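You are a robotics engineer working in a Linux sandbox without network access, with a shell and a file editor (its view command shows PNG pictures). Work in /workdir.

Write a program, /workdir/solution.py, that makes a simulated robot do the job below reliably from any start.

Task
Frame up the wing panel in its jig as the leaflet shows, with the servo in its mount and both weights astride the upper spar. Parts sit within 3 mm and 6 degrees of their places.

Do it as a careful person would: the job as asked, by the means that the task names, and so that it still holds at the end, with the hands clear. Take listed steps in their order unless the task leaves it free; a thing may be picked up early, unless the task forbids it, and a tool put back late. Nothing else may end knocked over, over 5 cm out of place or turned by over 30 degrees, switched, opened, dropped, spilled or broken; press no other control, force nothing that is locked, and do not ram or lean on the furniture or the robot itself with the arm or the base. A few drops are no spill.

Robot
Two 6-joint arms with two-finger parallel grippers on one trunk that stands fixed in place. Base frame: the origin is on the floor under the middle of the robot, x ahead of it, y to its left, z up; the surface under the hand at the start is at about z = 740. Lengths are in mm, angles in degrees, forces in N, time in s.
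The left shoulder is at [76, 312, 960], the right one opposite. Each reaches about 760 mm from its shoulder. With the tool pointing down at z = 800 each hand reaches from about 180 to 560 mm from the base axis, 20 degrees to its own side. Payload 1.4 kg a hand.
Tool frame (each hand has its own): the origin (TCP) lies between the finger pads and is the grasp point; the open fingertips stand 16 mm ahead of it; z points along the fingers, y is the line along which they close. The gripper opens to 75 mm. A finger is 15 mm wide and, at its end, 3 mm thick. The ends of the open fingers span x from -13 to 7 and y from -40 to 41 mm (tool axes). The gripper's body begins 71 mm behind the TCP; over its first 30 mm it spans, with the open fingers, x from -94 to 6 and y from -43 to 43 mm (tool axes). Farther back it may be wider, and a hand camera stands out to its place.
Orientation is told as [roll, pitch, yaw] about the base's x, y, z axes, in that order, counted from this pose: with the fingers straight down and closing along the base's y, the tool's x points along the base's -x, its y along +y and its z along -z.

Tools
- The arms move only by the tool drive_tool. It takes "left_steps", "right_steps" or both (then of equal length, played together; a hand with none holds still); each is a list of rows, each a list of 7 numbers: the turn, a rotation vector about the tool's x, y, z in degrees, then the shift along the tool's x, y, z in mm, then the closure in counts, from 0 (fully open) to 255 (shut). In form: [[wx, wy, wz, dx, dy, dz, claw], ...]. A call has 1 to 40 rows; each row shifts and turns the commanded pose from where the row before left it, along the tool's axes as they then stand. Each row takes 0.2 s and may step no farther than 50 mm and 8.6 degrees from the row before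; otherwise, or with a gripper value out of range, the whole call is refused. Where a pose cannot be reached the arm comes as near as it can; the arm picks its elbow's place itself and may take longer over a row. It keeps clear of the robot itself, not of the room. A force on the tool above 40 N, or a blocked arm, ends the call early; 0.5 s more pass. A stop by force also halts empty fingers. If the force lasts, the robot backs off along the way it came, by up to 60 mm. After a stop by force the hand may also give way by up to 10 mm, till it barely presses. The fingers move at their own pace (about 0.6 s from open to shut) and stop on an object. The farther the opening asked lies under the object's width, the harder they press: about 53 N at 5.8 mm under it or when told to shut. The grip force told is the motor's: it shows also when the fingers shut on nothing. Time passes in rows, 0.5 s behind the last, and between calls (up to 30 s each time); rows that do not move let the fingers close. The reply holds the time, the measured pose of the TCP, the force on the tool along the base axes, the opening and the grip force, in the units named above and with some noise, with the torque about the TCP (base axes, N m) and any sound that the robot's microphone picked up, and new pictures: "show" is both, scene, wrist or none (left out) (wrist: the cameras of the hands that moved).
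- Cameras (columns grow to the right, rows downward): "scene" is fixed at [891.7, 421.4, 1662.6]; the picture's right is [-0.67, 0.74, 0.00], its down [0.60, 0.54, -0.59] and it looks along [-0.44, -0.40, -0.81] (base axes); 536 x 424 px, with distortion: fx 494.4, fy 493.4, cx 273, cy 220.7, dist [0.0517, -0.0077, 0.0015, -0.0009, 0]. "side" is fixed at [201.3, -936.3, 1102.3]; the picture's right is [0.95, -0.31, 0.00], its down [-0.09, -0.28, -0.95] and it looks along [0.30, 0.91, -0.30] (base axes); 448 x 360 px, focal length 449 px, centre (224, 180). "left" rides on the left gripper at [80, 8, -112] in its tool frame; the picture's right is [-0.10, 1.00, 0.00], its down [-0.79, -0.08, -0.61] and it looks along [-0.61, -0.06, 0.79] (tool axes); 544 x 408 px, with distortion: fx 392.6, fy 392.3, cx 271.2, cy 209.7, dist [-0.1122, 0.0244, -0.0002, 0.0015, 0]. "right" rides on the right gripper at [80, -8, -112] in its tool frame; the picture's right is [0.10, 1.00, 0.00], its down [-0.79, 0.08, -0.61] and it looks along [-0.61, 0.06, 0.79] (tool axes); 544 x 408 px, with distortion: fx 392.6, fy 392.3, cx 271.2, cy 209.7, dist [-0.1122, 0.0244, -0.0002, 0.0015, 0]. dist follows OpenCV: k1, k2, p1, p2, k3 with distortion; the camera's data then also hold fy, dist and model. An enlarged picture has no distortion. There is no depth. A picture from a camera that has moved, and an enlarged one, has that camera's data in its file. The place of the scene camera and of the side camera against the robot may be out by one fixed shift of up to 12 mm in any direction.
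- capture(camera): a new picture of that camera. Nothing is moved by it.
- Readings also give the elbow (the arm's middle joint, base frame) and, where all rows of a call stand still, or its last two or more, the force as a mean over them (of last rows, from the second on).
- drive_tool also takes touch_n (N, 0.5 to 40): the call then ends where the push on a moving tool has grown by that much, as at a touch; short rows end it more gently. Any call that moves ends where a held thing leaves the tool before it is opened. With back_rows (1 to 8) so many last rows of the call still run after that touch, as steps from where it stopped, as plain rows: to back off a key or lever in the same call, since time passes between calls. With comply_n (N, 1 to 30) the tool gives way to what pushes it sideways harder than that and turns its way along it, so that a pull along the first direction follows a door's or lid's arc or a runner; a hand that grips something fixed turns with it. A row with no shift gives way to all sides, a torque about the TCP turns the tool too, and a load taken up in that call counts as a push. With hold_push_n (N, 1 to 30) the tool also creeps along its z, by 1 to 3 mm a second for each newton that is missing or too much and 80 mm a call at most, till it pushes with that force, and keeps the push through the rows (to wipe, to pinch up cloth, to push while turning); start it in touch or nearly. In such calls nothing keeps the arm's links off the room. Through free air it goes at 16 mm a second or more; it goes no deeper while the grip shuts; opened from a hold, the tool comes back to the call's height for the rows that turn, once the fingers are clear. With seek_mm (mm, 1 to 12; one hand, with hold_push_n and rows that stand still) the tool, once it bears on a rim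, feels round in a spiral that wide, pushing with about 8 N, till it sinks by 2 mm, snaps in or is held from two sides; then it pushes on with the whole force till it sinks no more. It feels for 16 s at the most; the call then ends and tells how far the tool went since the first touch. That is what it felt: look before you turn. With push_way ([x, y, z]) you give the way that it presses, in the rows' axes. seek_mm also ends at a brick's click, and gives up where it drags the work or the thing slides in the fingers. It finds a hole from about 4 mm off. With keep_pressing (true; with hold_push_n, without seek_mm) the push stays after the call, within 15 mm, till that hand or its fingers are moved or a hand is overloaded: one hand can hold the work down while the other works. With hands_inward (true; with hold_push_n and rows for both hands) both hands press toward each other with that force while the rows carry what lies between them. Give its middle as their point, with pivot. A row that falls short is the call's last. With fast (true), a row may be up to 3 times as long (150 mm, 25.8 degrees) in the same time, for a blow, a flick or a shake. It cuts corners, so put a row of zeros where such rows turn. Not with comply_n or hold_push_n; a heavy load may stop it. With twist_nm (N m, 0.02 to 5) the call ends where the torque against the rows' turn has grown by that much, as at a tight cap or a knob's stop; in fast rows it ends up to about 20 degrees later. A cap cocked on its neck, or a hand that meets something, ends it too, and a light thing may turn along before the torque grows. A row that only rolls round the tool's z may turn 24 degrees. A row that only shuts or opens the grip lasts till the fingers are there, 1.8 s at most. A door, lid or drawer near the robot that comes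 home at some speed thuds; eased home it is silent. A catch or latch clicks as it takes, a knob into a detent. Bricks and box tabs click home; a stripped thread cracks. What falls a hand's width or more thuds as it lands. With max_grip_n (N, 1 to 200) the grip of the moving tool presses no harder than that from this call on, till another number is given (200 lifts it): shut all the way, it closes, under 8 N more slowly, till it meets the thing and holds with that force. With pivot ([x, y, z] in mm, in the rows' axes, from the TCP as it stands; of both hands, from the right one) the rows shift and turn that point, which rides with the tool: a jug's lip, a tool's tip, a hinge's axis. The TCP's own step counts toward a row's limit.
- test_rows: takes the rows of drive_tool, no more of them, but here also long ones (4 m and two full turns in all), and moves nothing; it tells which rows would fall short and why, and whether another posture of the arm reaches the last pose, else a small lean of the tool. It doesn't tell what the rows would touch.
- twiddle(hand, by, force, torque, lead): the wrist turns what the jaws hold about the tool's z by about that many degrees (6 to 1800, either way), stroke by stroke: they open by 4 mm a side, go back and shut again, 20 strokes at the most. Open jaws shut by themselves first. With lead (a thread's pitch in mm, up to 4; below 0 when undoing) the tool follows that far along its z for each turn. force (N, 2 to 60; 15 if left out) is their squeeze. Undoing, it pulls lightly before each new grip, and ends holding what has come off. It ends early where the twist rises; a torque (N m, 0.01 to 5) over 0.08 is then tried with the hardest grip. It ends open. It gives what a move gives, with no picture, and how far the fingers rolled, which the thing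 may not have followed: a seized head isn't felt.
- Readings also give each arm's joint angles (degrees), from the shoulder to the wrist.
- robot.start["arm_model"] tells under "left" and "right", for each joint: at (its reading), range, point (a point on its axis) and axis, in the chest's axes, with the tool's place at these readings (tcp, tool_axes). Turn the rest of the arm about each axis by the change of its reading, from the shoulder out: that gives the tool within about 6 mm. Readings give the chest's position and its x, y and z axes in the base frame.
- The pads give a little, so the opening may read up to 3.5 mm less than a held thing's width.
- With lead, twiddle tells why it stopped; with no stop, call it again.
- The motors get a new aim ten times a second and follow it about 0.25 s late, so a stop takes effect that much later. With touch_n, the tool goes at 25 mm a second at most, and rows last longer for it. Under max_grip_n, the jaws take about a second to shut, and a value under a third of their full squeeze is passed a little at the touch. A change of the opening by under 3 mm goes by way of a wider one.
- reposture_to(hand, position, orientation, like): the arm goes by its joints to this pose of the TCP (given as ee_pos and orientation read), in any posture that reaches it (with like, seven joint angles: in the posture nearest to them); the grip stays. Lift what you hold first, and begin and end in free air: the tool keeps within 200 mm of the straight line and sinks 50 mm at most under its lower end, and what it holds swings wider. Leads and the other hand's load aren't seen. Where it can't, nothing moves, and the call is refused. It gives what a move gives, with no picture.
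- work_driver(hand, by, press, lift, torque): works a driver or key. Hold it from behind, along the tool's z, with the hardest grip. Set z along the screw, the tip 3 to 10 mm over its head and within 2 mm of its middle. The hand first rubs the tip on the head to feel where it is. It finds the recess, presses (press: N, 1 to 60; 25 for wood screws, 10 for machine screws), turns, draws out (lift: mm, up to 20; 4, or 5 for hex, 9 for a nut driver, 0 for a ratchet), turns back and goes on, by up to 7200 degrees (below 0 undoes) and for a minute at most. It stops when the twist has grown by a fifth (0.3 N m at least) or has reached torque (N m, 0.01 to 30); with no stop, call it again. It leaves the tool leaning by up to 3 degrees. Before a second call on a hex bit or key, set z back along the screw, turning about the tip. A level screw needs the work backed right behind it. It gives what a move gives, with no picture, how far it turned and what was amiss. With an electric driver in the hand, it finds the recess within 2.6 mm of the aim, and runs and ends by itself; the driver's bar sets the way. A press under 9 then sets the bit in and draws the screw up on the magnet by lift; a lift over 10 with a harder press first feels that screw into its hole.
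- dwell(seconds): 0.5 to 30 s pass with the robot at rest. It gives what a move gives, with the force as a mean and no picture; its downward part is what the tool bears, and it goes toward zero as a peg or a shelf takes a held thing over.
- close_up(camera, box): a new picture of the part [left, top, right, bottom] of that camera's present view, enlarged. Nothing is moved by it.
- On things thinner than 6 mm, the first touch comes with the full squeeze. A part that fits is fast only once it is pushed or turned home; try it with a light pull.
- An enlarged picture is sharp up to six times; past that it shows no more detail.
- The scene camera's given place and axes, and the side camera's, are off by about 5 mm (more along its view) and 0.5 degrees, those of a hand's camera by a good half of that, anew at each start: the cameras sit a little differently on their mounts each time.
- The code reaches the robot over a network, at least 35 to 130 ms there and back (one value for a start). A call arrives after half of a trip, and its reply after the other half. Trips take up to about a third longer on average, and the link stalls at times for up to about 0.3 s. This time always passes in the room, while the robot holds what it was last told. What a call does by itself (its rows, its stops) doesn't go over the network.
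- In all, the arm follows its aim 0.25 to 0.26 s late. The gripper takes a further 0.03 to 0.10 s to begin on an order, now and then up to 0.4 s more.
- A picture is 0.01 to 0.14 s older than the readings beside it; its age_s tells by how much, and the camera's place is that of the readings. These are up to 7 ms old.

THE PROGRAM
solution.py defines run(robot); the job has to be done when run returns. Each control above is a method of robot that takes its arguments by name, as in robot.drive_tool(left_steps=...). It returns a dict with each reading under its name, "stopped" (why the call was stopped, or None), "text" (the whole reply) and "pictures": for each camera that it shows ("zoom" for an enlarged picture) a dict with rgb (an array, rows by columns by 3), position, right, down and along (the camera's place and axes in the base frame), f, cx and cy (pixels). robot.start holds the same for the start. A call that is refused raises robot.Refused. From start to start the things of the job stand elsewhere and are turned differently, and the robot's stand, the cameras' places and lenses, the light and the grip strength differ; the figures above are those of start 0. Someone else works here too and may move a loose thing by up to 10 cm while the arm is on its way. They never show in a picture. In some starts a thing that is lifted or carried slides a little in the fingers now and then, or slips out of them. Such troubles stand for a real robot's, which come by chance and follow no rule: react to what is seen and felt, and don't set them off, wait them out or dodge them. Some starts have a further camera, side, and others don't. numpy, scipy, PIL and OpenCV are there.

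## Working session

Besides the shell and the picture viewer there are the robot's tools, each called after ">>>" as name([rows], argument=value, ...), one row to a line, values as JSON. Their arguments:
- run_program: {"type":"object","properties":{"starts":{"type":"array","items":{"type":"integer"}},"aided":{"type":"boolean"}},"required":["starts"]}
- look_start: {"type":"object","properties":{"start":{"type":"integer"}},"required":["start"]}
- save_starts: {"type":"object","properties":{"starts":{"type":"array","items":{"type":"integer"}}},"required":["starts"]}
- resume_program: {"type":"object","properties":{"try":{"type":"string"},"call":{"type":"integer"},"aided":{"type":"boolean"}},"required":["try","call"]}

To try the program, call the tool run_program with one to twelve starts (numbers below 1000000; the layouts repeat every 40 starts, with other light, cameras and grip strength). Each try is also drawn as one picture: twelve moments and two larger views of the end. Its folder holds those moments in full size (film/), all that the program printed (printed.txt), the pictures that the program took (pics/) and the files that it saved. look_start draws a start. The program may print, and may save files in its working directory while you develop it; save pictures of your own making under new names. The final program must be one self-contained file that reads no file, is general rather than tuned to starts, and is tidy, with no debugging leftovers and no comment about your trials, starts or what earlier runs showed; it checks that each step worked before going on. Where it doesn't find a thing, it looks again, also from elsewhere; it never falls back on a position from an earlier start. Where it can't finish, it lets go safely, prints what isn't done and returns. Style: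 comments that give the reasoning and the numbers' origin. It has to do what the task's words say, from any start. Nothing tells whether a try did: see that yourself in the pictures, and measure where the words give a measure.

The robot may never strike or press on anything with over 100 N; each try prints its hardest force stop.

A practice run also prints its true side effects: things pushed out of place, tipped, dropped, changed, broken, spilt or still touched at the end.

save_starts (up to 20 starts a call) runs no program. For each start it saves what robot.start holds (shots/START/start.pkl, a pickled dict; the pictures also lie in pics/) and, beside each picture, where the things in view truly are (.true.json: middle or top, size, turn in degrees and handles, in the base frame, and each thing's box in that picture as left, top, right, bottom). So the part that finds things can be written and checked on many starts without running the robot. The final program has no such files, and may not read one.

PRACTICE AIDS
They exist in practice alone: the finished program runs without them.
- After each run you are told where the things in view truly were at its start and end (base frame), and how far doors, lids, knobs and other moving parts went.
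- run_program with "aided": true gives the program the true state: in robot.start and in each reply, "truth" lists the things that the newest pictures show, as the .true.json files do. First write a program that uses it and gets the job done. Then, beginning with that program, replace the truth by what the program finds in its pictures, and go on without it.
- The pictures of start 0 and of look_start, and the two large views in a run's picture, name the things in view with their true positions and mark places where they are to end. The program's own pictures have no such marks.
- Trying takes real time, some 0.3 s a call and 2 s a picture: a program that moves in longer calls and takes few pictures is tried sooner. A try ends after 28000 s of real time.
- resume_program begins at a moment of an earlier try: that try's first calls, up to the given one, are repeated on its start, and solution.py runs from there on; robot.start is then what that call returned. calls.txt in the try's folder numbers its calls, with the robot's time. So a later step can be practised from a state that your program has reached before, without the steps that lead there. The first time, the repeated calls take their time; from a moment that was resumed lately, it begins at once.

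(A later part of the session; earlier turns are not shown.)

```bash
cd /workdir; cat src/35_kinds* src/40_chain* src/50_arm*
```

```text
# ======================================================================================
# The kinds of parts: how each may be gripped, and how it may lie.
# ======================================================================================

class Grasp:
    """The tool's pose in a part's frame, the width between the pads, and how second-rate it is."""

    def __init__(self, tool, width, cost):
        self.tool, self.width, self.cost = tool, width, cost

    def fits(self, opening):
        """The pads give, so the opening may read up to 3.5 mm too little."""
        return max(self.width - 4, 2) < opening < self.width + 2


def pinches(point, axis, width, cost, leans=range(-45, 46, 15), beyond=0.):
    """Grasps that close on a point along one of the part's axes, with the fingertips so far beyond it."""
    across = at(*point) @ dict(x=at(yaw=90), y=at(), z=at(roll=90))[axis]
    return [Grasp(across @ at(yaw=flip) @ at(pitch=lean) @ pose(TOOL_DOWN) @ at(z=beyond) @ inv(FINGERTIP),
                  width, cost + (min(abs(lean), 45) / 30) ** 2 * .6) for flip in (0, 180) for lean in leans]


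class Kind:
    """hue: the name of its colour test.  reversible: it fits either way round.  kg: what the arm has to bear."""

    def __init__(self, name, solid, hue, grasps, reversible=False, kg=0., rounding=0., gloss=0.):
        self.name, self.solid, self.hue, self.reversible, self.kg = name, solid, hue, reversible, kg
        self.grasps, solid.rounding, solid.gloss = sorted(grasps, key=lambda grasp: grasp.cost), rounding, gloss
        low, high = solid.corners.min(0), solid.corners.max(0)
        self.size, self.middle = high - low, (high + low) / 2
        self.corners = box(*zip(low, high), 'unknown').corners
        self.outline, self.surface = box(*zip(low, high), 'unknown').edge_points(20), solid.edge_points(self.size.max() / 150 + 1)
        self.guided = self.corners[:4]     # the points that meet the guides

    def differ(self, A, B, mm, degrees):
        """Whether two poses of such a part are further apart than this."""
        return (np.linalg.norm(apply(A, self.middle) - apply(B, self.middle)) > mm
                or min(gap(A @ at(yaw=yaw), B)[1] for yaw in {0, 180 * self.reversible}) > degrees)


class Rib(Kind):
    LYING = spread([2.5, .2, .5], [1.5, .5, .2])     # its play in a pair of clips
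    SEATED = spread([2, .1, .3], [.5, .3, .15])      # and over the lower spar
    ASKEW = spread([6, 3, 2], [3, 2, 3])             # how far off it may be if it has not gone in
    GUESSED, GUESSES = spread(5, 4), 10              # how far off a guess from its outline is, and how many to try
    WEIGHTS = 1., .7                                 # how much a miss in x and y matters as it goes in
    SWING = 1.5                                      # degrees that move its far end across its guide
    RESTS = at(), at(roll=90), at(roll=-90)
    KNOWN_BY = .7                                    # the share of its edges that must show if it was lost
    SKEW = .2                                        # degrees by which it may lie askew between the pads

    def __init__(self, paint):
        # Held ahead of its middle, the nose is in the camera's view.  Beside a fence the grip must be shallow.
        grasps = [grasp for x, far in ((-28, 0), (-12, .3)) for z in (14, 17, 20, 23)
                  for grasp in pinches((x, 0, z), 'y', 4, far + ((z - 14) / 7) ** 2, range(-45, 16, 15))]
        super().__init__(paint + ' rib', rib_solid(paint), 'wood', grasps)
        self.guided = np.array([(-43., 0, 0), (55, 0, 0)])


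class Strip(Kind):
    LYING = spread([.1, .5, .5], [1.5, 1.5, .3])
    SEATED = spread([.05, .5, .15], [.5, .6, .2])
    ASKEW = spread([1.2, 6, 1], 3)
    GUESSED, GUESSES = spread([.5, 2, 1.5], [3, 8, 1]), 6
    WEIGHTS = 1., .8
    SWING = .7
    RESTS = at(),
    KNOWN_BY = .7
    SKEW = .5

    def __init__(self, name, outline, paint, shoulder, reversible=False):
        """shoulder: the height under which the pads must get on both sides, or the strip is squeezed out."""
        width, grasps = np.ptp(np.array(outline)[:, 0]), []
        for y, low, lean in product((-95, -57, -19, 19, 57, 95), (-4.5, -2, .1, 1.2, 3), range(-45, 46, 15)):
            z = low + 6.5 * abs(np.sin(lean * DEG))      # low is the height of the fingers' lower corner
            bite = shoulder - (low + z) / 2
            if bite > 1:                   # the fingers go down between two ribs
                grasps += pinches((0, y, z), 'x', width, (y / 65) ** 2 + 5 / bite ** 2 + .15 * (z + 2), [lean])
        super().__init__(name, prism(outline, 1, -HALF_SPAN, HALF_SPAN, paint), 'dark' if paint == 'black' else 'wood',
                         grasps, reversible)


class Block(Kind):
    LYING = spread(1.5, 1.)
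    SEATED = spread([.7, .7, 2], [.7, 1.2, .3])
    ASKEW = spread(6, 3.5)
    GUESSED, GUESSES = spread(6, 1.5), 10
    WEIGHTS = 1., 1.
    SWING = 3.
    RESTS = at(), at(pitch=90), at(pitch=-90), at(roll=90), at(roll=-90), at(roll=180)
    KNOWN_BY = .6
    SKEW = 1.


def block_pinches(width, axis, points, beyonds):
    """Grasps from all round at (point, cost) pairs and (depth, cost) pairs; those in between serve in tight spots."""
    return [grasp for (point, cost), (beyond, more), odd in product(points, beyonds, (0, 1))
            for grasp in pinches(point, axis, width, cost + more + odd, range(5 * odd - 180, 180, 10), beyond)]


BALSA_RIB, BROWN_RIB, ORANGE_RIB = Rib('balsa'), Rib('brown'), Rib('orange')
SPRUCE_SPAR = Strip('spruce spar', [(-4, 0), (4, 0), (4, 8), (-4, 8)], 'spruce', 8, reversible=True)
CARBON_SPAR = Strip('carbon spar', [(-3, 0), (3, 0), (3, 6), (-3, 6)], 'black', 6, reversible=True)
LEADING_EDGE = Strip('leading edge', [(-4, 0), (6, 0), (6, 12.6), (0, 10.2), (-4, 7.2), (-6, 3.5)], 'balsa', 3.5)
TRAILING_EDGE = Strip('trailing edge', [(-13, 0), (13, 0), (13, 1.8), (-13, 7.8)], 'balsa', 1.8)
# Grasps off the middle, and those from top to bottom, serve for a part that leans on the mat's edge or has fallen over.
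MOUNT = Block('mount', mount_solid(), 'red', reversible=True, gloss=.45, grasps=(
    block_pinches(32, 'x', [((0, 0, 7), 0), ((0, -10, 7), 1.5), ((0, 10, 7), 1.5)], [(4, 0), (1, .7)])
    + block_pinches(42, 'y', [((0, 0, 9.5), 1), ((-9, 0, 9.5), 2.5), ((9, 0, 9.5), 2.5)], [(4, 0)])))
# In its mount the servo can only be held above its tabs.
SERVO = Block('servo', servo_solid(), 'dark', rounding=.3, gloss=.45, grasps=(
    [grasp for beyond, cost in ((9, 0), (3, .5), (1.5, 1.5)) for grasp in pinches((0, 0, 20), 'x', 12, cost, beyond=beyond)]
    + block_pinches(12, 'x', [((0, 0, 12), .5)], [(3, 0)])
    + block_pinches(32, 'y', [((0, 0, 16), 1), ((-4, 0, 16), 2), ((4, 0, 16), 2)], [(3.5, 0), (1.5, 3)])
    + block_pinches(26.8, 'z', [((0, -2, 13.4), 3)], [(2, 0)])))
WEIGHT = Block('weight', weight_solid(), 'brass', reversible=True, kg=.19, rounding=.25, gloss=.45, grasps=(
    block_pinches(36, 'x', [((0, 0, 15), 0)], [(3, 0), (-3, 1.5)])
    + block_pinches(26, 'y', [((0, 0, 18), .3), ((-8, 0, 18), 2), ((8, 0, 18), 2)], [(4, 0)])
    + block_pinches(26, 'z', [((-11, 0, 13), 3), ((11, 0, 13), 3)], [(3, 0), (-3, 1.5)])))
KIT = {BALSA_RIB: 5, BROWN_RIB: 2, ORANGE_RIB: 2, SPRUCE_SPAR: 2, CARBON_SPAR: 2, LEADING_EDGE: 1, TRAILING_EDGE: 1,
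       MOUNT: 1, SERVO: 1, WEIGHT: 2}

# ======================================================================================
# Kinematics, and a filter that learns where the hands truly are from pictures of the jig.
# ======================================================================================

JOINTS = [0, 1, 3, 4, 5, 6]              # the readings' third entry is no joint


class Chain:
    """An arm's kinematics in the base frame, from robot.start['arm_model']; angles in degrees."""

    MASSES = np.array([1.5, 1., .5, .4, .7])      # kg, upper arm to gripper; only ratios matter

    def __init__(self, model, chest):
        self.zero = np.array(model['at'])[JOINTS]
        self.low, self.high = np.array(model['range'])[JOINTS].T
        self.points = np.array(model['point'])[JOINTS] + chest
        self.axes = np.array(model['axis'])[JOINTS]
        self.axes /= np.linalg.norm(self.axes, axis=1, keepdims=True)
        self.tool = pose(Rotation.from_matrix(np.array(model['tool_axes']).T).as_matrix(), model['tcp'] + chest)

    def forward(self, q):
        """The tool's pose, and a point on and the direction of each joint's axis."""
        R, p = np.eye(3), np.zeros(3)
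        points, axes = np.zeros((6, 3)), np.zeros((6, 3))
        for i, (point, axis) in enumerate(zip(self.points, self.axes)):
            points[i], axes[i] = R @ point + p, R @ axis
            R = R @ turn(axis * (q[i] - self.zero[i]) * DEG)
            p = points[i] - R @ point
        return pose(R, p) @ self.tool, points, axes

    def pose(self, q):
        return self.forward(q)[0]

    def jacobian(self, q):
        """The tool's pose and its twist (in its own frame) per degree of each joint."""
        T, points, axes = self.forward(q)
        R = T[:3, :3]
        return T, np.vstack([(axes @ R).T, (np.cross(axes, T[:3, 3] - points) @ R).T]) * DEG

    def torques(self, q):
        """Gravity's torque on each joint in N m; the joints give way in proportion to it."""
        T, points, axes = self.forward(q)
        middles = np.vstack([(points[1:4] + points[2:5]) / 2, points[5], apply(T, (-44, 0, -95))])
        torques = np.zeros(6)
        for j in range(1, 5):
            moment = self.MASSES[j - 1:] @ (middles[j - 1:] - points[j])
            torques[j] = (axes[j, 1] * moment[0] - axes[j, 0] * moment[1]) * 9.81e-3
        return torques

    def guess(self, T):
        """An elbow-up posture that faces the pose, to start the solver from."""
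        q = np.array([self.zero[0], 30., 85., 60., 90., 0.])
        wrist = apply(T, (-44, 0, -165)) - self.points[0]
        now = self.points[3] - self.points[0]
        q[0] += self.axes[0, 2] * np.degrees(np.arctan2(wrist[1], wrist[0]) - np.arctan2(now[1], now[0]))
        left = self.pose(q)[:3, :3].T @ T[:3, :3]
        sense = (self.tool[:3, :3].T @ self.axes[5])[2]
        q[5] = np.sign(sense) * np.degrees(np.arctan2(left[1, 0] - left[0, 1], left[0, 0] + left[1, 1]))
        return q

    def solve(self, T, q=None):
        """The joints that come nearest to a pose, and how far off (mm) that leaves the tool."""
        q = self.guess(T) if q is None else np.array(q, float)
        lever = np.array([200., 200., 200., 1., 1., 1.])
        for _ in range(25):
            now, J = self.jacobian(q)
            miss, J = to_twist(inv(now) @ T) * lever, J * lever[:, None]
            if np.linalg.norm(miss) < .005:
                break
            step = np.linalg.solve(J.T @ J + .002 * np.eye(6), J.T @ miss)
            q = np.clip(q + step * min(1, 20 / max(abs(step).max(), 1e-9)), self.low, self.high)
            q[2] = max(q[2], 18)           # the elbow is straight at 14 degrees
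        return q, np.linalg.norm(miss)

    def ease(self, q):
        """Degrees left to the nearest joint limit or to a nearly straight elbow."""
        return min((q - self.low).min(), (self.high - q).min(), (q[2] - 28) / 2)


class Calibration:
    """Kalman filter for the jig's place and each arm's errors.

    true joint = reading + offset + flex * gravity torque + slack.  Slack stands for play and
    whatever else the model lacks: it is forgotten as the joints move on.  The camera sits on
    the hand with an error of its own.
    """

    OFFSET, FLEX, SLACK, MOUNT = (np.arange(6) + 6 * k for k in range(4))
    SLACK_DEGREES = np.array([.15, .15, .2, .2, .12, .12])

    def __init__(self):
        self.jig = at(470, -85, 766)       # in the base frame; the search begins in the middle of the arms' reach
        self.first = {'left': 6, 'right': 30}
        # Sizes of the errors: from the robot's description; flex in degrees per N m, as fitted.
        arm = np.r_[1.5, 1.5, 2., 2., 2., 2.5, 1e-3, .1, .15, .4, .6, 1e-3, self.SLACK_DEGREES,
                    [.35 * DEG] * 3, [2.] * 3]
        self.cov = np.diag(np.r_[.05 * DEG, .05 * DEG, 3 * DEG, 50, 60, 2, arm, arm] ** 2)
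        self.state = np.zeros(54)
        for first in self.first.values():
            self.state[first + self.FLEX] = 0, .05, .4, .45, .8, 0

    def part(self, side, which):
        return self.state[self.first[side] + which]

    def true_joints(self, side, chain, q):
        return (q + self.part(side, self.OFFSET) + self.part(side, self.SLACK)
                + self.part(side, self.FLEX) * chain.torques(q))

    def drift(self, side, travel):
        """Lets the slack fade after the joints have moved by so many degrees."""
        i = self.first[side] + self.SLACK
        keep = np.exp(-travel / 25 - .25 * min(travel, 1.))
        self.state[i] *= keep
        self.cov[i] *= keep
        self.cov[:, i] *= keep
        self.cov[i, i] += (1 - keep ** 2) * self.SLACK_DEGREES ** 2

    def camera(self, side, chain, mount, q):
        """The camera's pose in the jig's frame, and its twist per unit of the state."""
        tool, J = chain.jacobian(self.true_joints(side, chain, q))
        mount = mount @ from_twist(self.part(side, self.MOUNT))
        T, J = inv(self.jig) @ tool @ mount, adjoint(inv(mount)) @ J
        H, first = np.zeros((6, 54)), self.first[side]
        H[:, :6] = -adjoint(inv(T))
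        H[:, first + self.OFFSET] = H[:, first + self.SLACK] = J
        H[:, first + self.FLEX] = J * chain.torques(q)
        H[:, first + self.MOUNT] = np.eye(6)
        return T, H

    def update(self, H, miss, information):
        """Takes in a measured twist; its information matrix may be singular."""
        gain = self.cov @ H.T @ np.linalg.solve(np.eye(6) + information @ H @ self.cov @ H.T, information)
        self.state += gain @ miss
        self.cov -= gain @ H @ self.cov
        self.cov = (self.cov + self.cov.T) / 2
        self.jig = self.jig @ from_twist(self.state[:6])
        self.state[:6] = 0


# ======================================================================================
# Moving.  Friction acts joint by joint, so the arms are steered in joint space.
# ======================================================================================

SAFE_Z = 60.                             # 15 mm over the tallest thing in the finished panel


class Trouble(Exception):
    """A step did not go as planned."""


class Missing(Trouble):
    """A step cannot be done, so trying again is no use."""


class Unreachable(Trouble):
    """A pose is out of reach; nothing has moved."""


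def chest_gap(tool):
    """How far a hand with this pose in the base frame stays from the robot's chest."""
    x, _, z = apply(tool, BODY_POINTS).T
    return np.maximum(x - CHEST_FRONT, z - CHEST_TOP).min()


def over_leaflet(points):
    """The least height of points over the leaflet, which leans back on its stand behind the jig."""
    x, y, z = points.T
    return np.where(abs(y) < 250, z - TABLE_Z - 2.4 * (x - 185), 1e3).min()


def row_between(A, B, share=1.):
    """Turn (degrees) and shift for a share of the way between two poses, as finely as the robot takes them."""
    step = to_twist(inv(A) @ B) * share
    return [*(step[:3] / DEG).round(2).tolist(), *step[3:].round(1).tolist()]


class Arm:
    """One arm.  Poses given to it are true poses of the tool in the jig's frame."""

    LAG = np.array([.12, .5, .25, .25, .2, .12])   # degrees by which friction makes a joint trail its aim
    STIFFNESS = np.array([80., 80., 80., 10., 10., 10.]) * DEG      # N m a degree, from pressing on the bench

    def __init__(self, robot, side, calibration):
        start = robot.start
        self.robot, self.side, self.calibration = robot, side, calibration
        self.sign = 1 if side == 'left' else -1      # of y on this arm's side
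        self.chain = Chain(start['arm_model'][side], np.array([0., 0., start['chest position'][2]]).round())
        self.q = np.array(start[side + '_joint angles'])[JOINTS]
        self.aim = self.note(start)        # the commanded pose, from which the next row steps
        self.aimed = self.q.copy()
        self.leads = np.array([-self.LAG, self.LAG])      # of the aim over each joint, falling and rising
        self.lens = start['pictures'][side]
        self.mount = inv(self.aim) @ View(self.lens).told
        self.claw, self.load, self.move, self.parked = 0, None, None, False

    def note(self, reply):
        read = at(*reply[self.side + '_ee_pos'], *reply[self.side + '_orientation']) @ pose(TOOL_DOWN)
        q = self.chain.solve(read, np.array(reply[self.side + '_joint angles'])[JOINTS])[0]
        self.calibration.drift(self.side, abs(q - self.q).max())
        self.q, self.opening = q, reply[self.side + '_gripper_width']
        self.force = np.linalg.norm(reply[self.side + '_ft_force'])
        return read

    def tool(self, q=None):
        q = self.calibration.true_joints(self.side, self.chain, self.q if q is None else q)
        return inv(self.calibration.jig) @ self.chain.pose(q)

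    def camera_mount(self):
        return self.mount @ from_twist(self.calibration.part(self.side, Calibration.MOUNT))

    def joints_for(self, T, near=None):
        """The readings at which the tool truly has this pose, or None if it is out of reach."""
        q, miss = self.chain.solve(self.calibration.jig @ T, near)
        if miss > .2:
            return None
        reading = q
        for _ in range(2):
            reading = reading + q - self.calibration.true_joints(self.side, self.chain, reading)
        return reading

    def ease(self, T):
        """Degrees to spare at this pose, with 2.5 mm from the robot's chest counting as one.

        It is below zero if the pose is out of reach, or by the wall, the leaflet or the parked arm.
        """
        in_base, points = self.calibration.jig @ T, apply(T, BODY_POINTS)
        barred = (np.linalg.norm(in_base[:3, 3] - self.chain.points[1]) > 740 or points[:, 1].max() > TABLE_Y[1] - 15
                  or over_leaflet(points) < 0 or T[1, 3] * self.sign < -250)
        q = None if barred else self.joints_for(T)
        if q is None:
            return -9.
        return min(self.chain.ease(q), chest_gap(in_base) / 2.5, chest_gap(self.chain.pose(q)) / 2.5)

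    def headroom(self, T, floor=SAFE_Z, load=None):
        """By how much the hand and its load pass over the floor, the robot's chest and the leaflet."""
        points = apply(T, HAND_OUTLINE if load is None else np.vstack([HAND_OUTLINE, load]))
        x, _, z = apply(self.calibration.jig, points).T
        over_chest = np.where(x < CHEST_FRONT + 12, z - CHEST_TOP - 15, 1e3)
        return min(points[:, 2].min() - floor, over_chest.min(), over_leaflet(points))

    def raised(self, T):
        """The pose, lifted as far as it needs for travelling with the present load."""
        load = None if self.load is None else apply(self.load.T, self.load.kind.outline)
        return shifted(T, UP * max(0, -self.headroom(T, load=load)))

    def play(self, aims, claw=None, **options):
        """Drives through joint aims, one row each; claw: one count, or one for each aim."""
        self.parked, rows = False, []
        for q, self.claw in zip(aims, np.broadcast_to(self.claw if claw is None else claw, len(aims))):
            T = self.chain.pose(q)
            distance, angle = gap(self.aim, T)
            for left in range(int(max(distance / 48, angle / 8)) + 1, 0, -1):      # a row's limits
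                row = row_between(self.aim, T, 1 / left)
                self.aim = self.aim @ pose(turn(np.array(row[:3]) * DEG), row[3:])
                rows.append(row + [int(self.claw)])
        self.aimed = np.array(aims[-1])
        for first in range(0, len(rows), 40):
            reply = self.robot.drive_tool(**{self.side + '_steps': rows[first:first + 40]}, **options)
            self.note(reply)
            if reply['stopped']:
                self.forget_aim()
                raise Trouble(f'the {self.side} arm stopped short: {reply["stopped"]}')

    def forget_aim(self):
        """What the robot has not played is lost from its command, which then stands about where the tool is."""
        self.aimed = self.q + np.clip(self.aimed - self.q, *self.leads)
        self.aim = self.chain.pose(self.aimed)

    def try_out(self, aims):
        """Asks the robot whether it would play these aims in full."""
        poses = [self.aim] + [self.chain.pose(q) for q in aims[::-1][::len(aims) // 40 + 1][::-1]]
        rows = [row_between(A, B) + [int(self.claw)] for A, B in zip(poses, poses[1:])]
        if 'hand would fall short' in self.robot.test_rows(**{self.side + '_steps': rows})['text']:
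            raise Unreachable(f'the {self.side} arm would come too near the robot itself')

    def strain(self, q, force):
        """Degrees by which the aims must lie beyond the joints to bear the load and push with a force (N).

        The wrist is far softer than the arm, so merely aiming deeper would also push sideways.
        """
        T, J = self.chain.jacobian(q)
        force = force + UP * 9.81 * (self.load.kind.kg if self.load else 0)
        return force @ T[:3, :3] @ (J[3:] - cross_matrix(FINGERTIP[:3, 3]) @ J[:3]) / DEG / 1e3 / self.STIFFNESS

    def follow(self, path, claw=None, free=True, forces=None):
        """Plays a path with each joint's aim led by its friction lag; in free air it learns these leads."""
        aims, where, turned = [], self.q.copy(), self.q.copy()
        lead, sense = np.clip(self.aimed - self.q - self.strain(self.q, 0), *self.leads), np.zeros(6)
        for q, force in zip(path, np.zeros(len(path)) if forces is None else forces):
            moves = abs(q - where) > .05
            turned = np.where(moves & (np.sign(q - where) != sense), where, turned)
            sense, where = np.where(moves, np.sign(q - where), sense), np.where(moves, q, where)
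            lead = np.choose(sense.astype(int) + 1, (self.leads[0], lead, self.leads[1]))
            aims.append(where + lead + self.strain(q, force))
        if free and chest_gap(self.chain.pose(aims[-1])) < 25:
            self.try_out(aims)
        self.play(aims, claw)
        if free and self.load is not None and self.load.kind.kg:       # a weight swings on for a second
            self.play(aims[-1:] * 3)
        if free and gap(self.chain.pose(where), self.chain.pose(self.q))[0] > 8:      # friction accounts for 5 mm
            if self.force < 7:             # with nothing in the way, the robot has held it back
                self.forget_aim()
            raise Trouble(f'the {self.side} arm was held up')
        if free:                           # a stop scatters by 0.15 degrees, so each one counts for a fifth
            miss = np.clip(where - self.q, -.5, .5) * (abs(where - turned) > .3)
            self.leads += miss * np.where(np.array([[-1], [1]]) == sense, .2, .07)
            self.leads.sort(0)

    def line(self, start, T, pace):
        """Joints from the start joints along a straight line to a pose; pace: mm a row."""
        A, path = self.tool(start), [start]
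        twist, rows = to_twist(inv(A) @ T), int(gap(A, T)[0] / pace) + 1
        for share in np.arange(1, rows + 1) / rows:
            path.append(self.joints_for(A @ from_twist(twist * share), path[-1]))
            if path[-1] is None:
                raise Unreachable(f'the {self.side} arm cannot reach {T[:3, 3].round()}')
        return path[1:]

    def crossing(self, start, goal, pace):
        """Joints for the way between two raised postures.

        The tool turns as the joints do, which keeps them in range.  Its point goes in a straight
        line, under an arch where the hand or its load needs one.
        """
        A, B = self.tool(start), self.tool(goal)
        distance, angle = gap(A, B)
        rows = int(np.ceil(max(distance / pace, max(angle, abs(goal - start).max()) / 5) * 1.5 + .5))
        shares = .5 - .5 * np.cos(np.pi * np.arange(1, rows) / rows)
        joints = [start + (goal - start) * share for share in shares]
        poses = [pose(self.tool(q)[:3, :3], A[:3, 3] + (B - A)[:3, 3] * share) for q, share in zip(joints, shares)]
        lifts = [self.raised(T)[2, 3] - T[2, 3] for T in poses]
        arch = [max(lift - 15 * abs(i - k) for k, lift in enumerate(lifts)) for i in range(len(lifts))]
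        on_line = [self.joints_for(shifted(T, UP * lift), q) for T, lift, q in zip(poses, arch, joints)]
        return [q if found is None else found for q, found in zip(joints, on_line)] + [goal]

    def travel(self, T, opening=None):
        """Straight up, across, and straight down to the pose."""
        top = self.joints_for(self.raised(T))
        if top is None:
            raise Unreachable(f'the {self.side} arm cannot reach {T[:3, 3].round()}')
        here = self.tool()
        lift = self.raised(here)[2, 3] - here[2, 3]
        path = self.line(self.q, shifted(here, min(lift, 12) * UP), 3)      # gently out of a clip or from between parts
        path += self.line(path[-1], self.raised(here), 12) if lift > 12 else []
        clear = len(path)                  # the fingers change their opening only from here on
        path += self.crossing(path[-1], top, 40 if self.load is None else 30)
        path += self.line(top, shifted(T, 4 * UP), 10) if self.raised(T)[2, 3] > T[2, 3] + 4 else []
        path += self.line(path[-1], T, 2.1)
        self.follow(path, [self.claw] * clear + [self.claw_for(opening)] * (len(path) - clear))

    def slide(self, T, pace=3., opening=None, free=True):
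        """A short, straight and slow move."""
        self.follow(self.line(self.q, T, pace), self.claw_for(opening), free)

    def back_off(self):
        self.follow(self.route([shifted(self.tool(), 15 * UP), shifted(self.tool(), 30 * UP)], 4))

    def route(self, poses, pace):
        """Joints along straight lines through poses."""
        path = [self.q]
        for T in poses:
            path += self.line(path[-1], T, pace)
        return path[1:]

    def claw_for(self, opening):
        """The gripper's counts for an opening, as measured; None keeps it as it is."""
        if opening is None:
            return self.claw
        return int(round(np.interp(opening, (0, 12.3, 28, 51.1, 75), (255, 215, 160, 80, 0))))

    def rest(self, claw, **options):
        """Moves the fingers only.  With each aim in the middle of its friction band, the hand does not creep."""
        self.play([self.q + self.leads.mean(0)] * 3, claw, **options)

    def grip(self):
        """25 N holds a weight ten times over and spares the balsa."""
        try:
            self.rest(255, max_grip_n=25)
        except Trouble:                    # the first touch on a thin part is hard, and may stop the fingers
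            self.rest(255, max_grip_n=25)

    def release(self, opening):
        self.load = None
        self.rest(self.claw_for(opening))
        if self.opening > opening + 2:     # the fingers swing wide at first, and may have shut on a clip
            self.rest(self.claw_for(self.opening + 6))

    def park(self):
        """Out of the other arm's way, with the camera looking between the open fingers at the jig from the side."""
        if not self.parked:
            self.travel(at(-150, 400 * self.sign, 170, 0, -40, -43 * self.sign) @ pose(TOOL_DOWN),
                        75 if self.load is None else None)
            self.parked = True
```

```bash
cd /workdir; cat src/60_cell*
```

```text
# ======================================================================================
# The work cell: what lies where, and looking at it with the hands' cameras.
# ======================================================================================

class Thing:
    """A part.  Its pose T is in the jig's frame, in the tool's while a hand holds it, and None while it is lost."""

    def __init__(self, kind, T=None):
        self.kind, self.T = kind, T
        self.holder, self.placed, self.last_seen, self.hints, self.sought = None, False, None, [], False

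    def where(self):
        return self.T if self.holder is None else self.holder.tool() @ self.T

    def middle(self):
        return apply(self.where(), self.kind.middle)

    def square(self):
        """The pads square a held part up and centre it; it can only slide and turn between them."""
        nominal = self.holder.move.grasp.tool @ FINGERTIP
        slid = to_twist(inv(nominal) @ inv(self.T) @ FINGERTIP) * (0, 1, 0, 1, 0, 1)
        self.T = FINGERTIP @ inv(nominal @ from_twist(slid))

    def lose(self, *hints):
        """Forgets the pose; hints are poses in which the part may well be found."""
        self.last_seen, self.hints = self.middle(), list(hints)
        if self.holder is not None:
            self.holder.load = None
        self.T, self.holder, self.placed, self.sought = None, None, False, False


class Shot:
    """A hand camera's picture, with the camera's pose in the jig's frame and that pose's covariance."""

    def __init__(self, arm, zoom=1., toward=(0., 0.)):
        height, width = arm.lens['rgb'].shape[:2]
        half = np.array([width, height]) / 2 / zoom
        middle = np.clip(np.array(toward) * arm.lens['f'] + (arm.lens['cx'], arm.lens['cy']),
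                         half, (width, height) - half)
        frame = np.r_[middle - half, middle + half].round().astype(int).tolist()
        self.arm, self.view = arm, View(arm.robot.close_up(camera=arm.side, box=frame)['pictures']['zoom'])
        arm.q = arm.chain.solve(self.view.told @ inv(arm.mount), arm.q)[0]
        self.refresh()

    def refresh(self):
        calibration = self.arm.calibration
        self.T, self.H = calibration.camera(self.arm.side, self.arm.chain, self.arm.mount, self.arm.q)
        self.cov = self.H @ calibration.cov @ self.H.T

    def pixels(self, points):
        return self.view.project(apply(inv(self.T), points))

    def ground(self, pixels, z):
        """Where the rays through pixels meet the level z."""
        rays = self.view.rays(pixels) @ self.T[:3, :3].T
        return self.T[:3, 3] + rays * (z - self.T[2, 3]) / np.minimum(rays[..., 2:], -.05)


class Relief:
    """The height of solids round a point, as drawn from far above at two pixels a millimetre."""

    def __init__(self, things, middle):
        far = 1e5
        view = View(dict(rgb=np.zeros((720, 720, 3)), f=2 * far, cx=360, cy=360, position=(*middle[:2], far),
                         right=(1, 0, 0), down=(0, -1, 0), along=(0, 0, -1)))
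        nearness = Drawing(view, [(solid, inv(view.told) @ T) for solid, T in things], -UP).nearness
        self.middle = np.array(middle[:2])
        self.grown = {0: np.maximum(far - 1 / np.maximum(nearness, .5 / far), TABLE_Z).astype(np.float32)}

    def under(self, points, margin=0.):
        """The greatest height within the margin round each point; with a negative margin, the least."""
        if margin not in self.grown:
            size = int(4 * abs(margin)) + 1
            self.grown[margin] = (cv2.dilate if margin > 0 else cv2.erode)(self.grown[0], np.ones((size, size)))
        cells = np.clip((points[..., :2] - self.middle) * (2, -2) + 360.5, 0, 719).astype(int)
        return self.grown[margin][cells[..., 1], cells[..., 0]]

    def clearance(self, points, margin=0.):
        return (points[..., 2] - self.under(points, margin)).min(-1)

    def settled(self, kind, T):
        """A part's pose after it has been rocked, by 3 mm at its ends at most, to where it lies lowest."""
        def dropped(P):
            return shifted(P, -UP * self.clearance(apply(P, kind.surface), -1))

        middle, corners = apply(T, kind.middle), apply(T, kind.corners)
        axes = np.array([long_axis(corners), np.cross(UP, long_axis(corners))])
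        per_mm = axes / np.maximum(np.ptp(corners @ axes[::-1].T, axis=0) / 2, 18)[:, None]
        for step in 1.2, .9, .5, .25, .15:
            T = min((swung(T, middle, way @ per_mm * step) for way in product((0, -1, 1), repeat=2)),
                    key=lambda P: apply(dropped(P), kind.middle)[2])
        return dropped(T)

    def slides(self, points, ray):
        """The shifts along a downward ray that lay points on the relief, shortest first.

        There are two where it is unsure whether the points meet a step or pass it.
        """
        shifts = np.arange(-80, 80, .25)[:, None] * ray / np.linalg.norm(ray)
        on, past = (np.argmax(np.r_[self.clearance(points + shifts[:-1, None], margin) <= 0, True]) for margin in (-1, -6))
        return sorted(shifts[[on, past] if past > on + 24 else [on]], key=np.linalg.norm)


def floored(information, degrees, mm):
    """Information that claims no more than this accuracy."""
    return np.linalg.solve(np.eye(6) + information @ spread(degrees, mm), information)


def likelier(plain, other):
    """Of two sightings the plainer one, unless the other explains clearly more."""
    return other if other.merit() > plain.merit() + 8 + .05 * plain.count else plain


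class Cell:
    def __init__(self, robot):
        self.calibration = Calibration()
        self.arms = self.left, self.right = [Arm(robot, side, self.calibration) for side in ('left', 'right')]
        self.things = []

    def other(self, arm):
        return self.left if arm is self.right else self.right

    def take_turn(self, arm):
        """The arms work one at a time, and the idle one looks on."""
        if not self.other(arm).parked:
            self.other(arm).park()
            self.look(self.other(arm), 1.8, (0, 0, 0))      # its close-ups need a good first guess
        return arm

    def lying(self, without=None):
        return [(t.kind.solid, t.T) for t in self.things if t.T is not None and not t.holder and t is not without]

    def relief(self, middle, without=None):
        return Relief([(JIG, np.eye(4)), (MAT, np.eye(4))] + self.lying(without), middle)

    def depth(self, thing, T):
        """How far a part at some pose lies under the tops of other things."""
        return -self.relief(apply(T, thing.kind.middle), thing).clearance(apply(T, thing.kind.surface), -2)

    def backdrop(self, shot, without=None, camera=None):
        """All that is known to be about, but for one thing or the jig, as the camera sees it."""
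        into = inv(shot.T if camera is None else camera)
        bench = [(MAT, np.eye(4)), (CHEST, inv(self.calibration.jig))] + [(JIG, np.eye(4))] * (without is not JIG)
        things = [(solid, into @ T) for solid, T in bench + self.lying(without)]
        for arm in self.arms:
            tool = inv(shot.T) @ arm.tool()
            things += [(fingers_solid(arm.opening), tool), (WRIST, tool)]
            if arm.load is not None and arm.load is not without:
                things.append((arm.load.kind.solid, tool @ arm.load.T))
        return Drawing(shot.view, things, into[:3, 2])

    def learn_from_jig(self, shot):
        """Corrects the calibration by what the picture shows of the jig; False if it shows too little."""
        seen, view = inv(shot.T), shot.view
        cov = carried(shot.T, shot.cov) + spread(.03, .15)
        best = Sighting(seen, cov)
        if np.trace(shot.cov[3:, 3:]) < 12 ** 2:
            best = track(self.backdrop(shot, JIG), JIG, seen, 2 * cov)
        if not best.good(.6, 60):          # too far out for the edges: begin with the blue clips
            red, blue, light = view.hues()
            spots = np.array([patch.mean(0) for patch in blobs((blue - red > .55) & (light > 25), 6)])
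            if len(spots) >= 6:
                for T in match_spots(view, spots, CLIPS, seen, 1.5 * cov + carried(shot.T, spread(1, 2))):
                    other = track(self.backdrop(shot, JIG, inv(T)), JIG, T, spread(.7, 1.5))
                    best = max(best, other, key=Sighting.merit) if best.count else other
        if not best.good(.6, 60):
            return False
        information = floored(best.information, .03, .1)
        back = adjoint(inv(best.T))
        self.calibration.update(shot.H, to_twist(seen @ inv(best.T)), back.T @ information @ back)
        shot.refresh()
        return True

    def learn_from_fingers(self, arm):
        """Finds the open fingers in the hand's own camera, which tells how that camera sits on the hand."""
        shot, seen = Shot(arm, 2., (0, .08)), inv(arm.camera_mount())
        backdrop = Drawing(shot.view, [(WRIST, seen)], shot.T[2, :3])
        best = track(backdrop, fingers_solid(arm.opening, 'black'), seen, spread(.5, 2.5))
        if best.good(.6, 80):
            H, back = np.zeros_like(shot.H), adjoint(inv(best.T))
            H[:, self.calibration.first[arm.side] + Calibration.MOUNT] = np.eye(6)
            self.calibration.update(H, to_twist(seen @ inv(best.T)), back.T @ floored(best.information, 1, .2) @ back)
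        return best.good(.6, 80)

    def look(self, arm, zoom=1., toward=None):
        """A picture, enlarged toward a point of the jig's frame if one is given."""
        if toward is not None:
            toward = apply(inv(arm.tool() @ arm.camera_mount()), toward)
        shot = Shot(arm, zoom, (0., 0.) if toward is None else toward[:2] / toward[2])
        shot.sees_jig = self.learn_from_jig(shot)
        if not shot.sees_jig and zoom > 1 and self.look(arm).sees_jig:      # the whole view may show it
            shot.sees_jig = True
            shot.refresh()
        if not shot.sees_jig:              # away from the postures it has learnt, the calibration is 2 to 4 mm out
            shot.cov = shot.cov + spread(.5, 1.5)
        return shot

    def vantage(self, point, distance, yaws, lean=-10):
        """An arm, and a pose from which its camera has the point above the fingers; earlier yaws are preferred."""
        options = [(abs(pitch - lean) / 20 + rank / 2 + arm.parked, arm, yaw, pitch) for arm in self.arms
                   for rank, yaw in enumerate(yaws) for pitch in range(-40, 41, 10)]
        for _, arm, yaw, pitch in sorted(options, key=lambda option: option[0]):
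            spot = apply(arm.mount, distance * np.array([0, -.26, .965]))
            T = at(*point, yaw=yaw) @ at(pitch=pitch) @ pose(TOOL_DOWN) @ at(*-spot)
            eye, target = apply(self.calibration.jig, [(T @ arm.mount)[:3, 3], point])
            past_chest = np.interp(CHEST_TOP, (target[2], eye[2]), (target[0], eye[0])) > CHEST_FRONT + 25
            if past_chest and arm.headroom(T) > -10 and arm.ease(T) > 4:
                return arm, T
        raise Unreachable(f'no hand can look at {np.round(point)}')

    def look_at(self, point, distance, zoom=1., yaws=(0, 30, -30, 60, -60, 90, -90), lean=-10):
        arm, T = self.vantage(point, distance, yaws, lean)
        self.take_turn(arm).travel(T, 0)
        return self.look(arm, zoom, point)

    def look_over(self, thing, again=False):
        """A close look at a lying part, from a side that shows its length; again: from another side."""
        if isinstance(thing.kind, Strip):
            across = (heading(thing.T) + 90) % 180 - 90
            return self.look_at(thing.middle(), 275, 1, across + np.array([0, 15, -15, 180]), -25 if again else -10)
        side = 1 if (thing.middle()[1] > 0) != again else -1
        return self.look_at(thing.middle(), 230, 1.4, side * np.array([35, 20, -35, 50, -20]))

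    def sight(self, shot, backdrop, kind, T, cov):
        """Tracks a part expected at T in the jig's frame, allowing for the camera's own uncertainty."""
        seen = inv(shot.T) @ T
        sighting = track(backdrop, kind.solid, seen, cov + carried(inv(seen), shot.cov))
        sighting.T = shot.T @ sighting.T
        return sighting

    def rests(self, shot, thing, T):
        """A picture tells a small part's distance poorly, so it is slid along the line of sight until it rests."""
        middle = apply(T, thing.kind.middle)
        slides = self.relief(middle, thing).slides(apply(T, thing.kind.surface), middle - shot.T[:3, 3])
        return [shifted(T, slide) for slide in slides]

    def settle(self, shot, thing, T):
        """The nearest pose in which a part that seems to be at T is at rest.  Ribs stand only in their clips."""
        T = self.rests(shot, thing, T)[0]
        return T if isinstance(thing.kind, Rib) else self.relief(apply(T, thing.kind.middle), thing).settled(thing.kind, T)

    def locate(self, shot, thing, share=.5):
        """Updates a lying part's pose; False if it isn't seen about where it was."""
        kind, backdrop = thing.kind, self.backdrop(shot, thing)
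        if isinstance(kind, Block):        # it may have been pushed about, but it cannot hover
            resting = self.relief(thing.middle(), thing).settled(kind, thing.T)
            pushed = carried(inv(resting) @ at(*thing.middle()), spread([4, 4, 6], [3.5, 3.5, 1]))
            sighting = likelier(*(self.sight(shot, backdrop, kind, resting, cov) for cov in (kind.LYING, pushed)))
        else:
            # A rib seen edge-on tells little of its height, so it is taken to stand as it did if that fits.
            sighting = self.sight(shot, backdrop, kind, thing.T, kind.LYING)
            if not sighting.good(share):
                sighting = likelier(sighting, self.sight(shot, backdrop, kind, thing.T, kind.ASKEW))
        if sighting.good(share):
            thing.T = sighting.T
            if isinstance(kind, Block) and shot.sees_jig:
                rested = self.rests(shot, thing, thing.T)[0]
                thing.T = rested if gap(rested, thing.T)[0] < 5 else thing.T
        return sighting.good(share)

    def locate_at(self, shot, thing, place):
        """Likewise for a part that should be in a place, but may have stayed on its guides."""
        kind, backdrop = thing.kind, self.backdrop(shot, thing)
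        sighting = likelier(self.sight(shot, backdrop, kind, place.T, kind.SEATED),
                            self.sight(shot, backdrop, kind, thing.T, kind.ASKEW))
        if sighting.good(.6, 40):
            thing.T = self.settle(shot, thing, sighting.T) if isinstance(kind, Block) and not place.guided else sighting.T
        return sighting.good(.6, 40)

    def look_on(self, arm, thing):
        """The idle hand's picture of a part, enlarged as far as leaves a margin round it."""
        onlooker = self.other(arm)
        eye, middle = (onlooker.tool() @ onlooker.camera_mount())[:3, 3], thing.middle()
        sideways = np.cross(UP, middle - eye) / np.linalg.norm((middle - eye)[:2])
        width = np.ptp(apply(thing.where(), thing.kind.corners) @ sideways)
        return self.look(onlooker, np.clip(1.38 * np.linalg.norm(middle - eye) / max(width + 110, 190), 1.5, 5), middle)

    def sight_load(self, shot, thing, covs, told):
        """Fits the held part and gives the fit's covariance, or None.

        These, and told (what to keep of the correction), are about twists at the fingertips.
        """
        T, tips = thing.where(), thing.holder.tool() @ FINGERTIP
        backdrop = self.backdrop(shot, thing)
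        sighting, *wider = [track(backdrop, thing.kind.solid, inv(shot.T) @ T, carried(inv(T) @ tips, cov))
                            for cov in covs]
        for other in wider:                # it cannot have slid into something solid
            if likelier(sighting, other) is other and self.depth(thing, shot.T @ other.T) < 2.5:
                sighting = other
        if not sighting.good(.5, 15):
            return None
        slip = to_twist(inv(tips) @ shot.T @ sighting.T @ inv(T) @ tips) * told
        thing.T = FINGERTIP @ from_twist(slip) @ inv(FINGERTIP) @ thing.T
        return carried(inv(tips) @ T, sighting.cov)

    def watch_load(self, arm, from_side=True):
        """Updates the pose of the hand and of the part in it.

        The hand's own camera looks along the pads, so it tells how the part lies across them.
        How the part has slid between them shows from the side; a block needs both views for that.
        """
        thing, slide = arm.load, np.array([0, 1, 0, 1, 0, 1])
        both, skew = isinstance(thing.kind, Block) and from_side, thing.kind.SKEW
        thing.square()
        loose = spread([skew, 3, skew], [2.5, .5, 2.5]) if both else spread([skew, 2, skew], [1.5, .5, 1.5])
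        known = self.sight_load(self.look(arm), thing, [loose], 1 if both else 1 - slide)
        if from_side:
            left, slips = 0, ((1.5, 1.2), (8, 5))      # degrees and mm: a small slip and a large one
            if both and known is not None:
                left, slips = known * np.outer(slide, slide), ((.7, .4), (5, 1))
            covs = [spread([.1, degrees, .1], [mm, .15, mm]) + left * wide for (degrees, mm), wide in zip(slips, (1, 9))]
            if self.sight_load(self.look_on(arm, thing), thing, covs, slide) is None and known is None:
                raise Trouble(f'the {thing.kind.name} is not seen in the fingers')

    def find_jig(self):
        """Both hands look at the jig from a few sides, which gives its place and the errors of their joints."""
        calibration = self.calibration
        self.left.park()
        for x, y in (340, -110), (380, -20), (300, -200), (420, -150), (280, 30):
            self.right.travel(inv(calibration.jig) @ at(x, y, 960) @ pose(TOOL_DOWN), 36)
            if self.look(self.right).sees_jig:
                break
        else:
            raise Trouble('the jig was not found')
        for arm, looks in ((self.right, ((-60, -30, 80, 0), (-30, -50, 80, 70), (-90, -90, 130, -20))),
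                           (self.left, ((-100, 150, 120, -15), (-70, 150, 90, -70), (-90, 120, 80, 10)))):
            seen, knows_fingers = 0, False
            for x, y, z, yaw in looks:
                if seen < 2 or not knows_fingers:
                    self.take_turn(arm).travel(at(x, y, z, 0, -15, yaw) @ pose(TOOL_DOWN), 36)
                    knows_fingers = knows_fingers or self.learn_from_fingers(arm)
                    seen += self.look(arm).sees_jig
            if not seen or not knows_fingers:
                raise Trouble(f'the {arm.side} camera could not be matched to the jig and the fingers')
```

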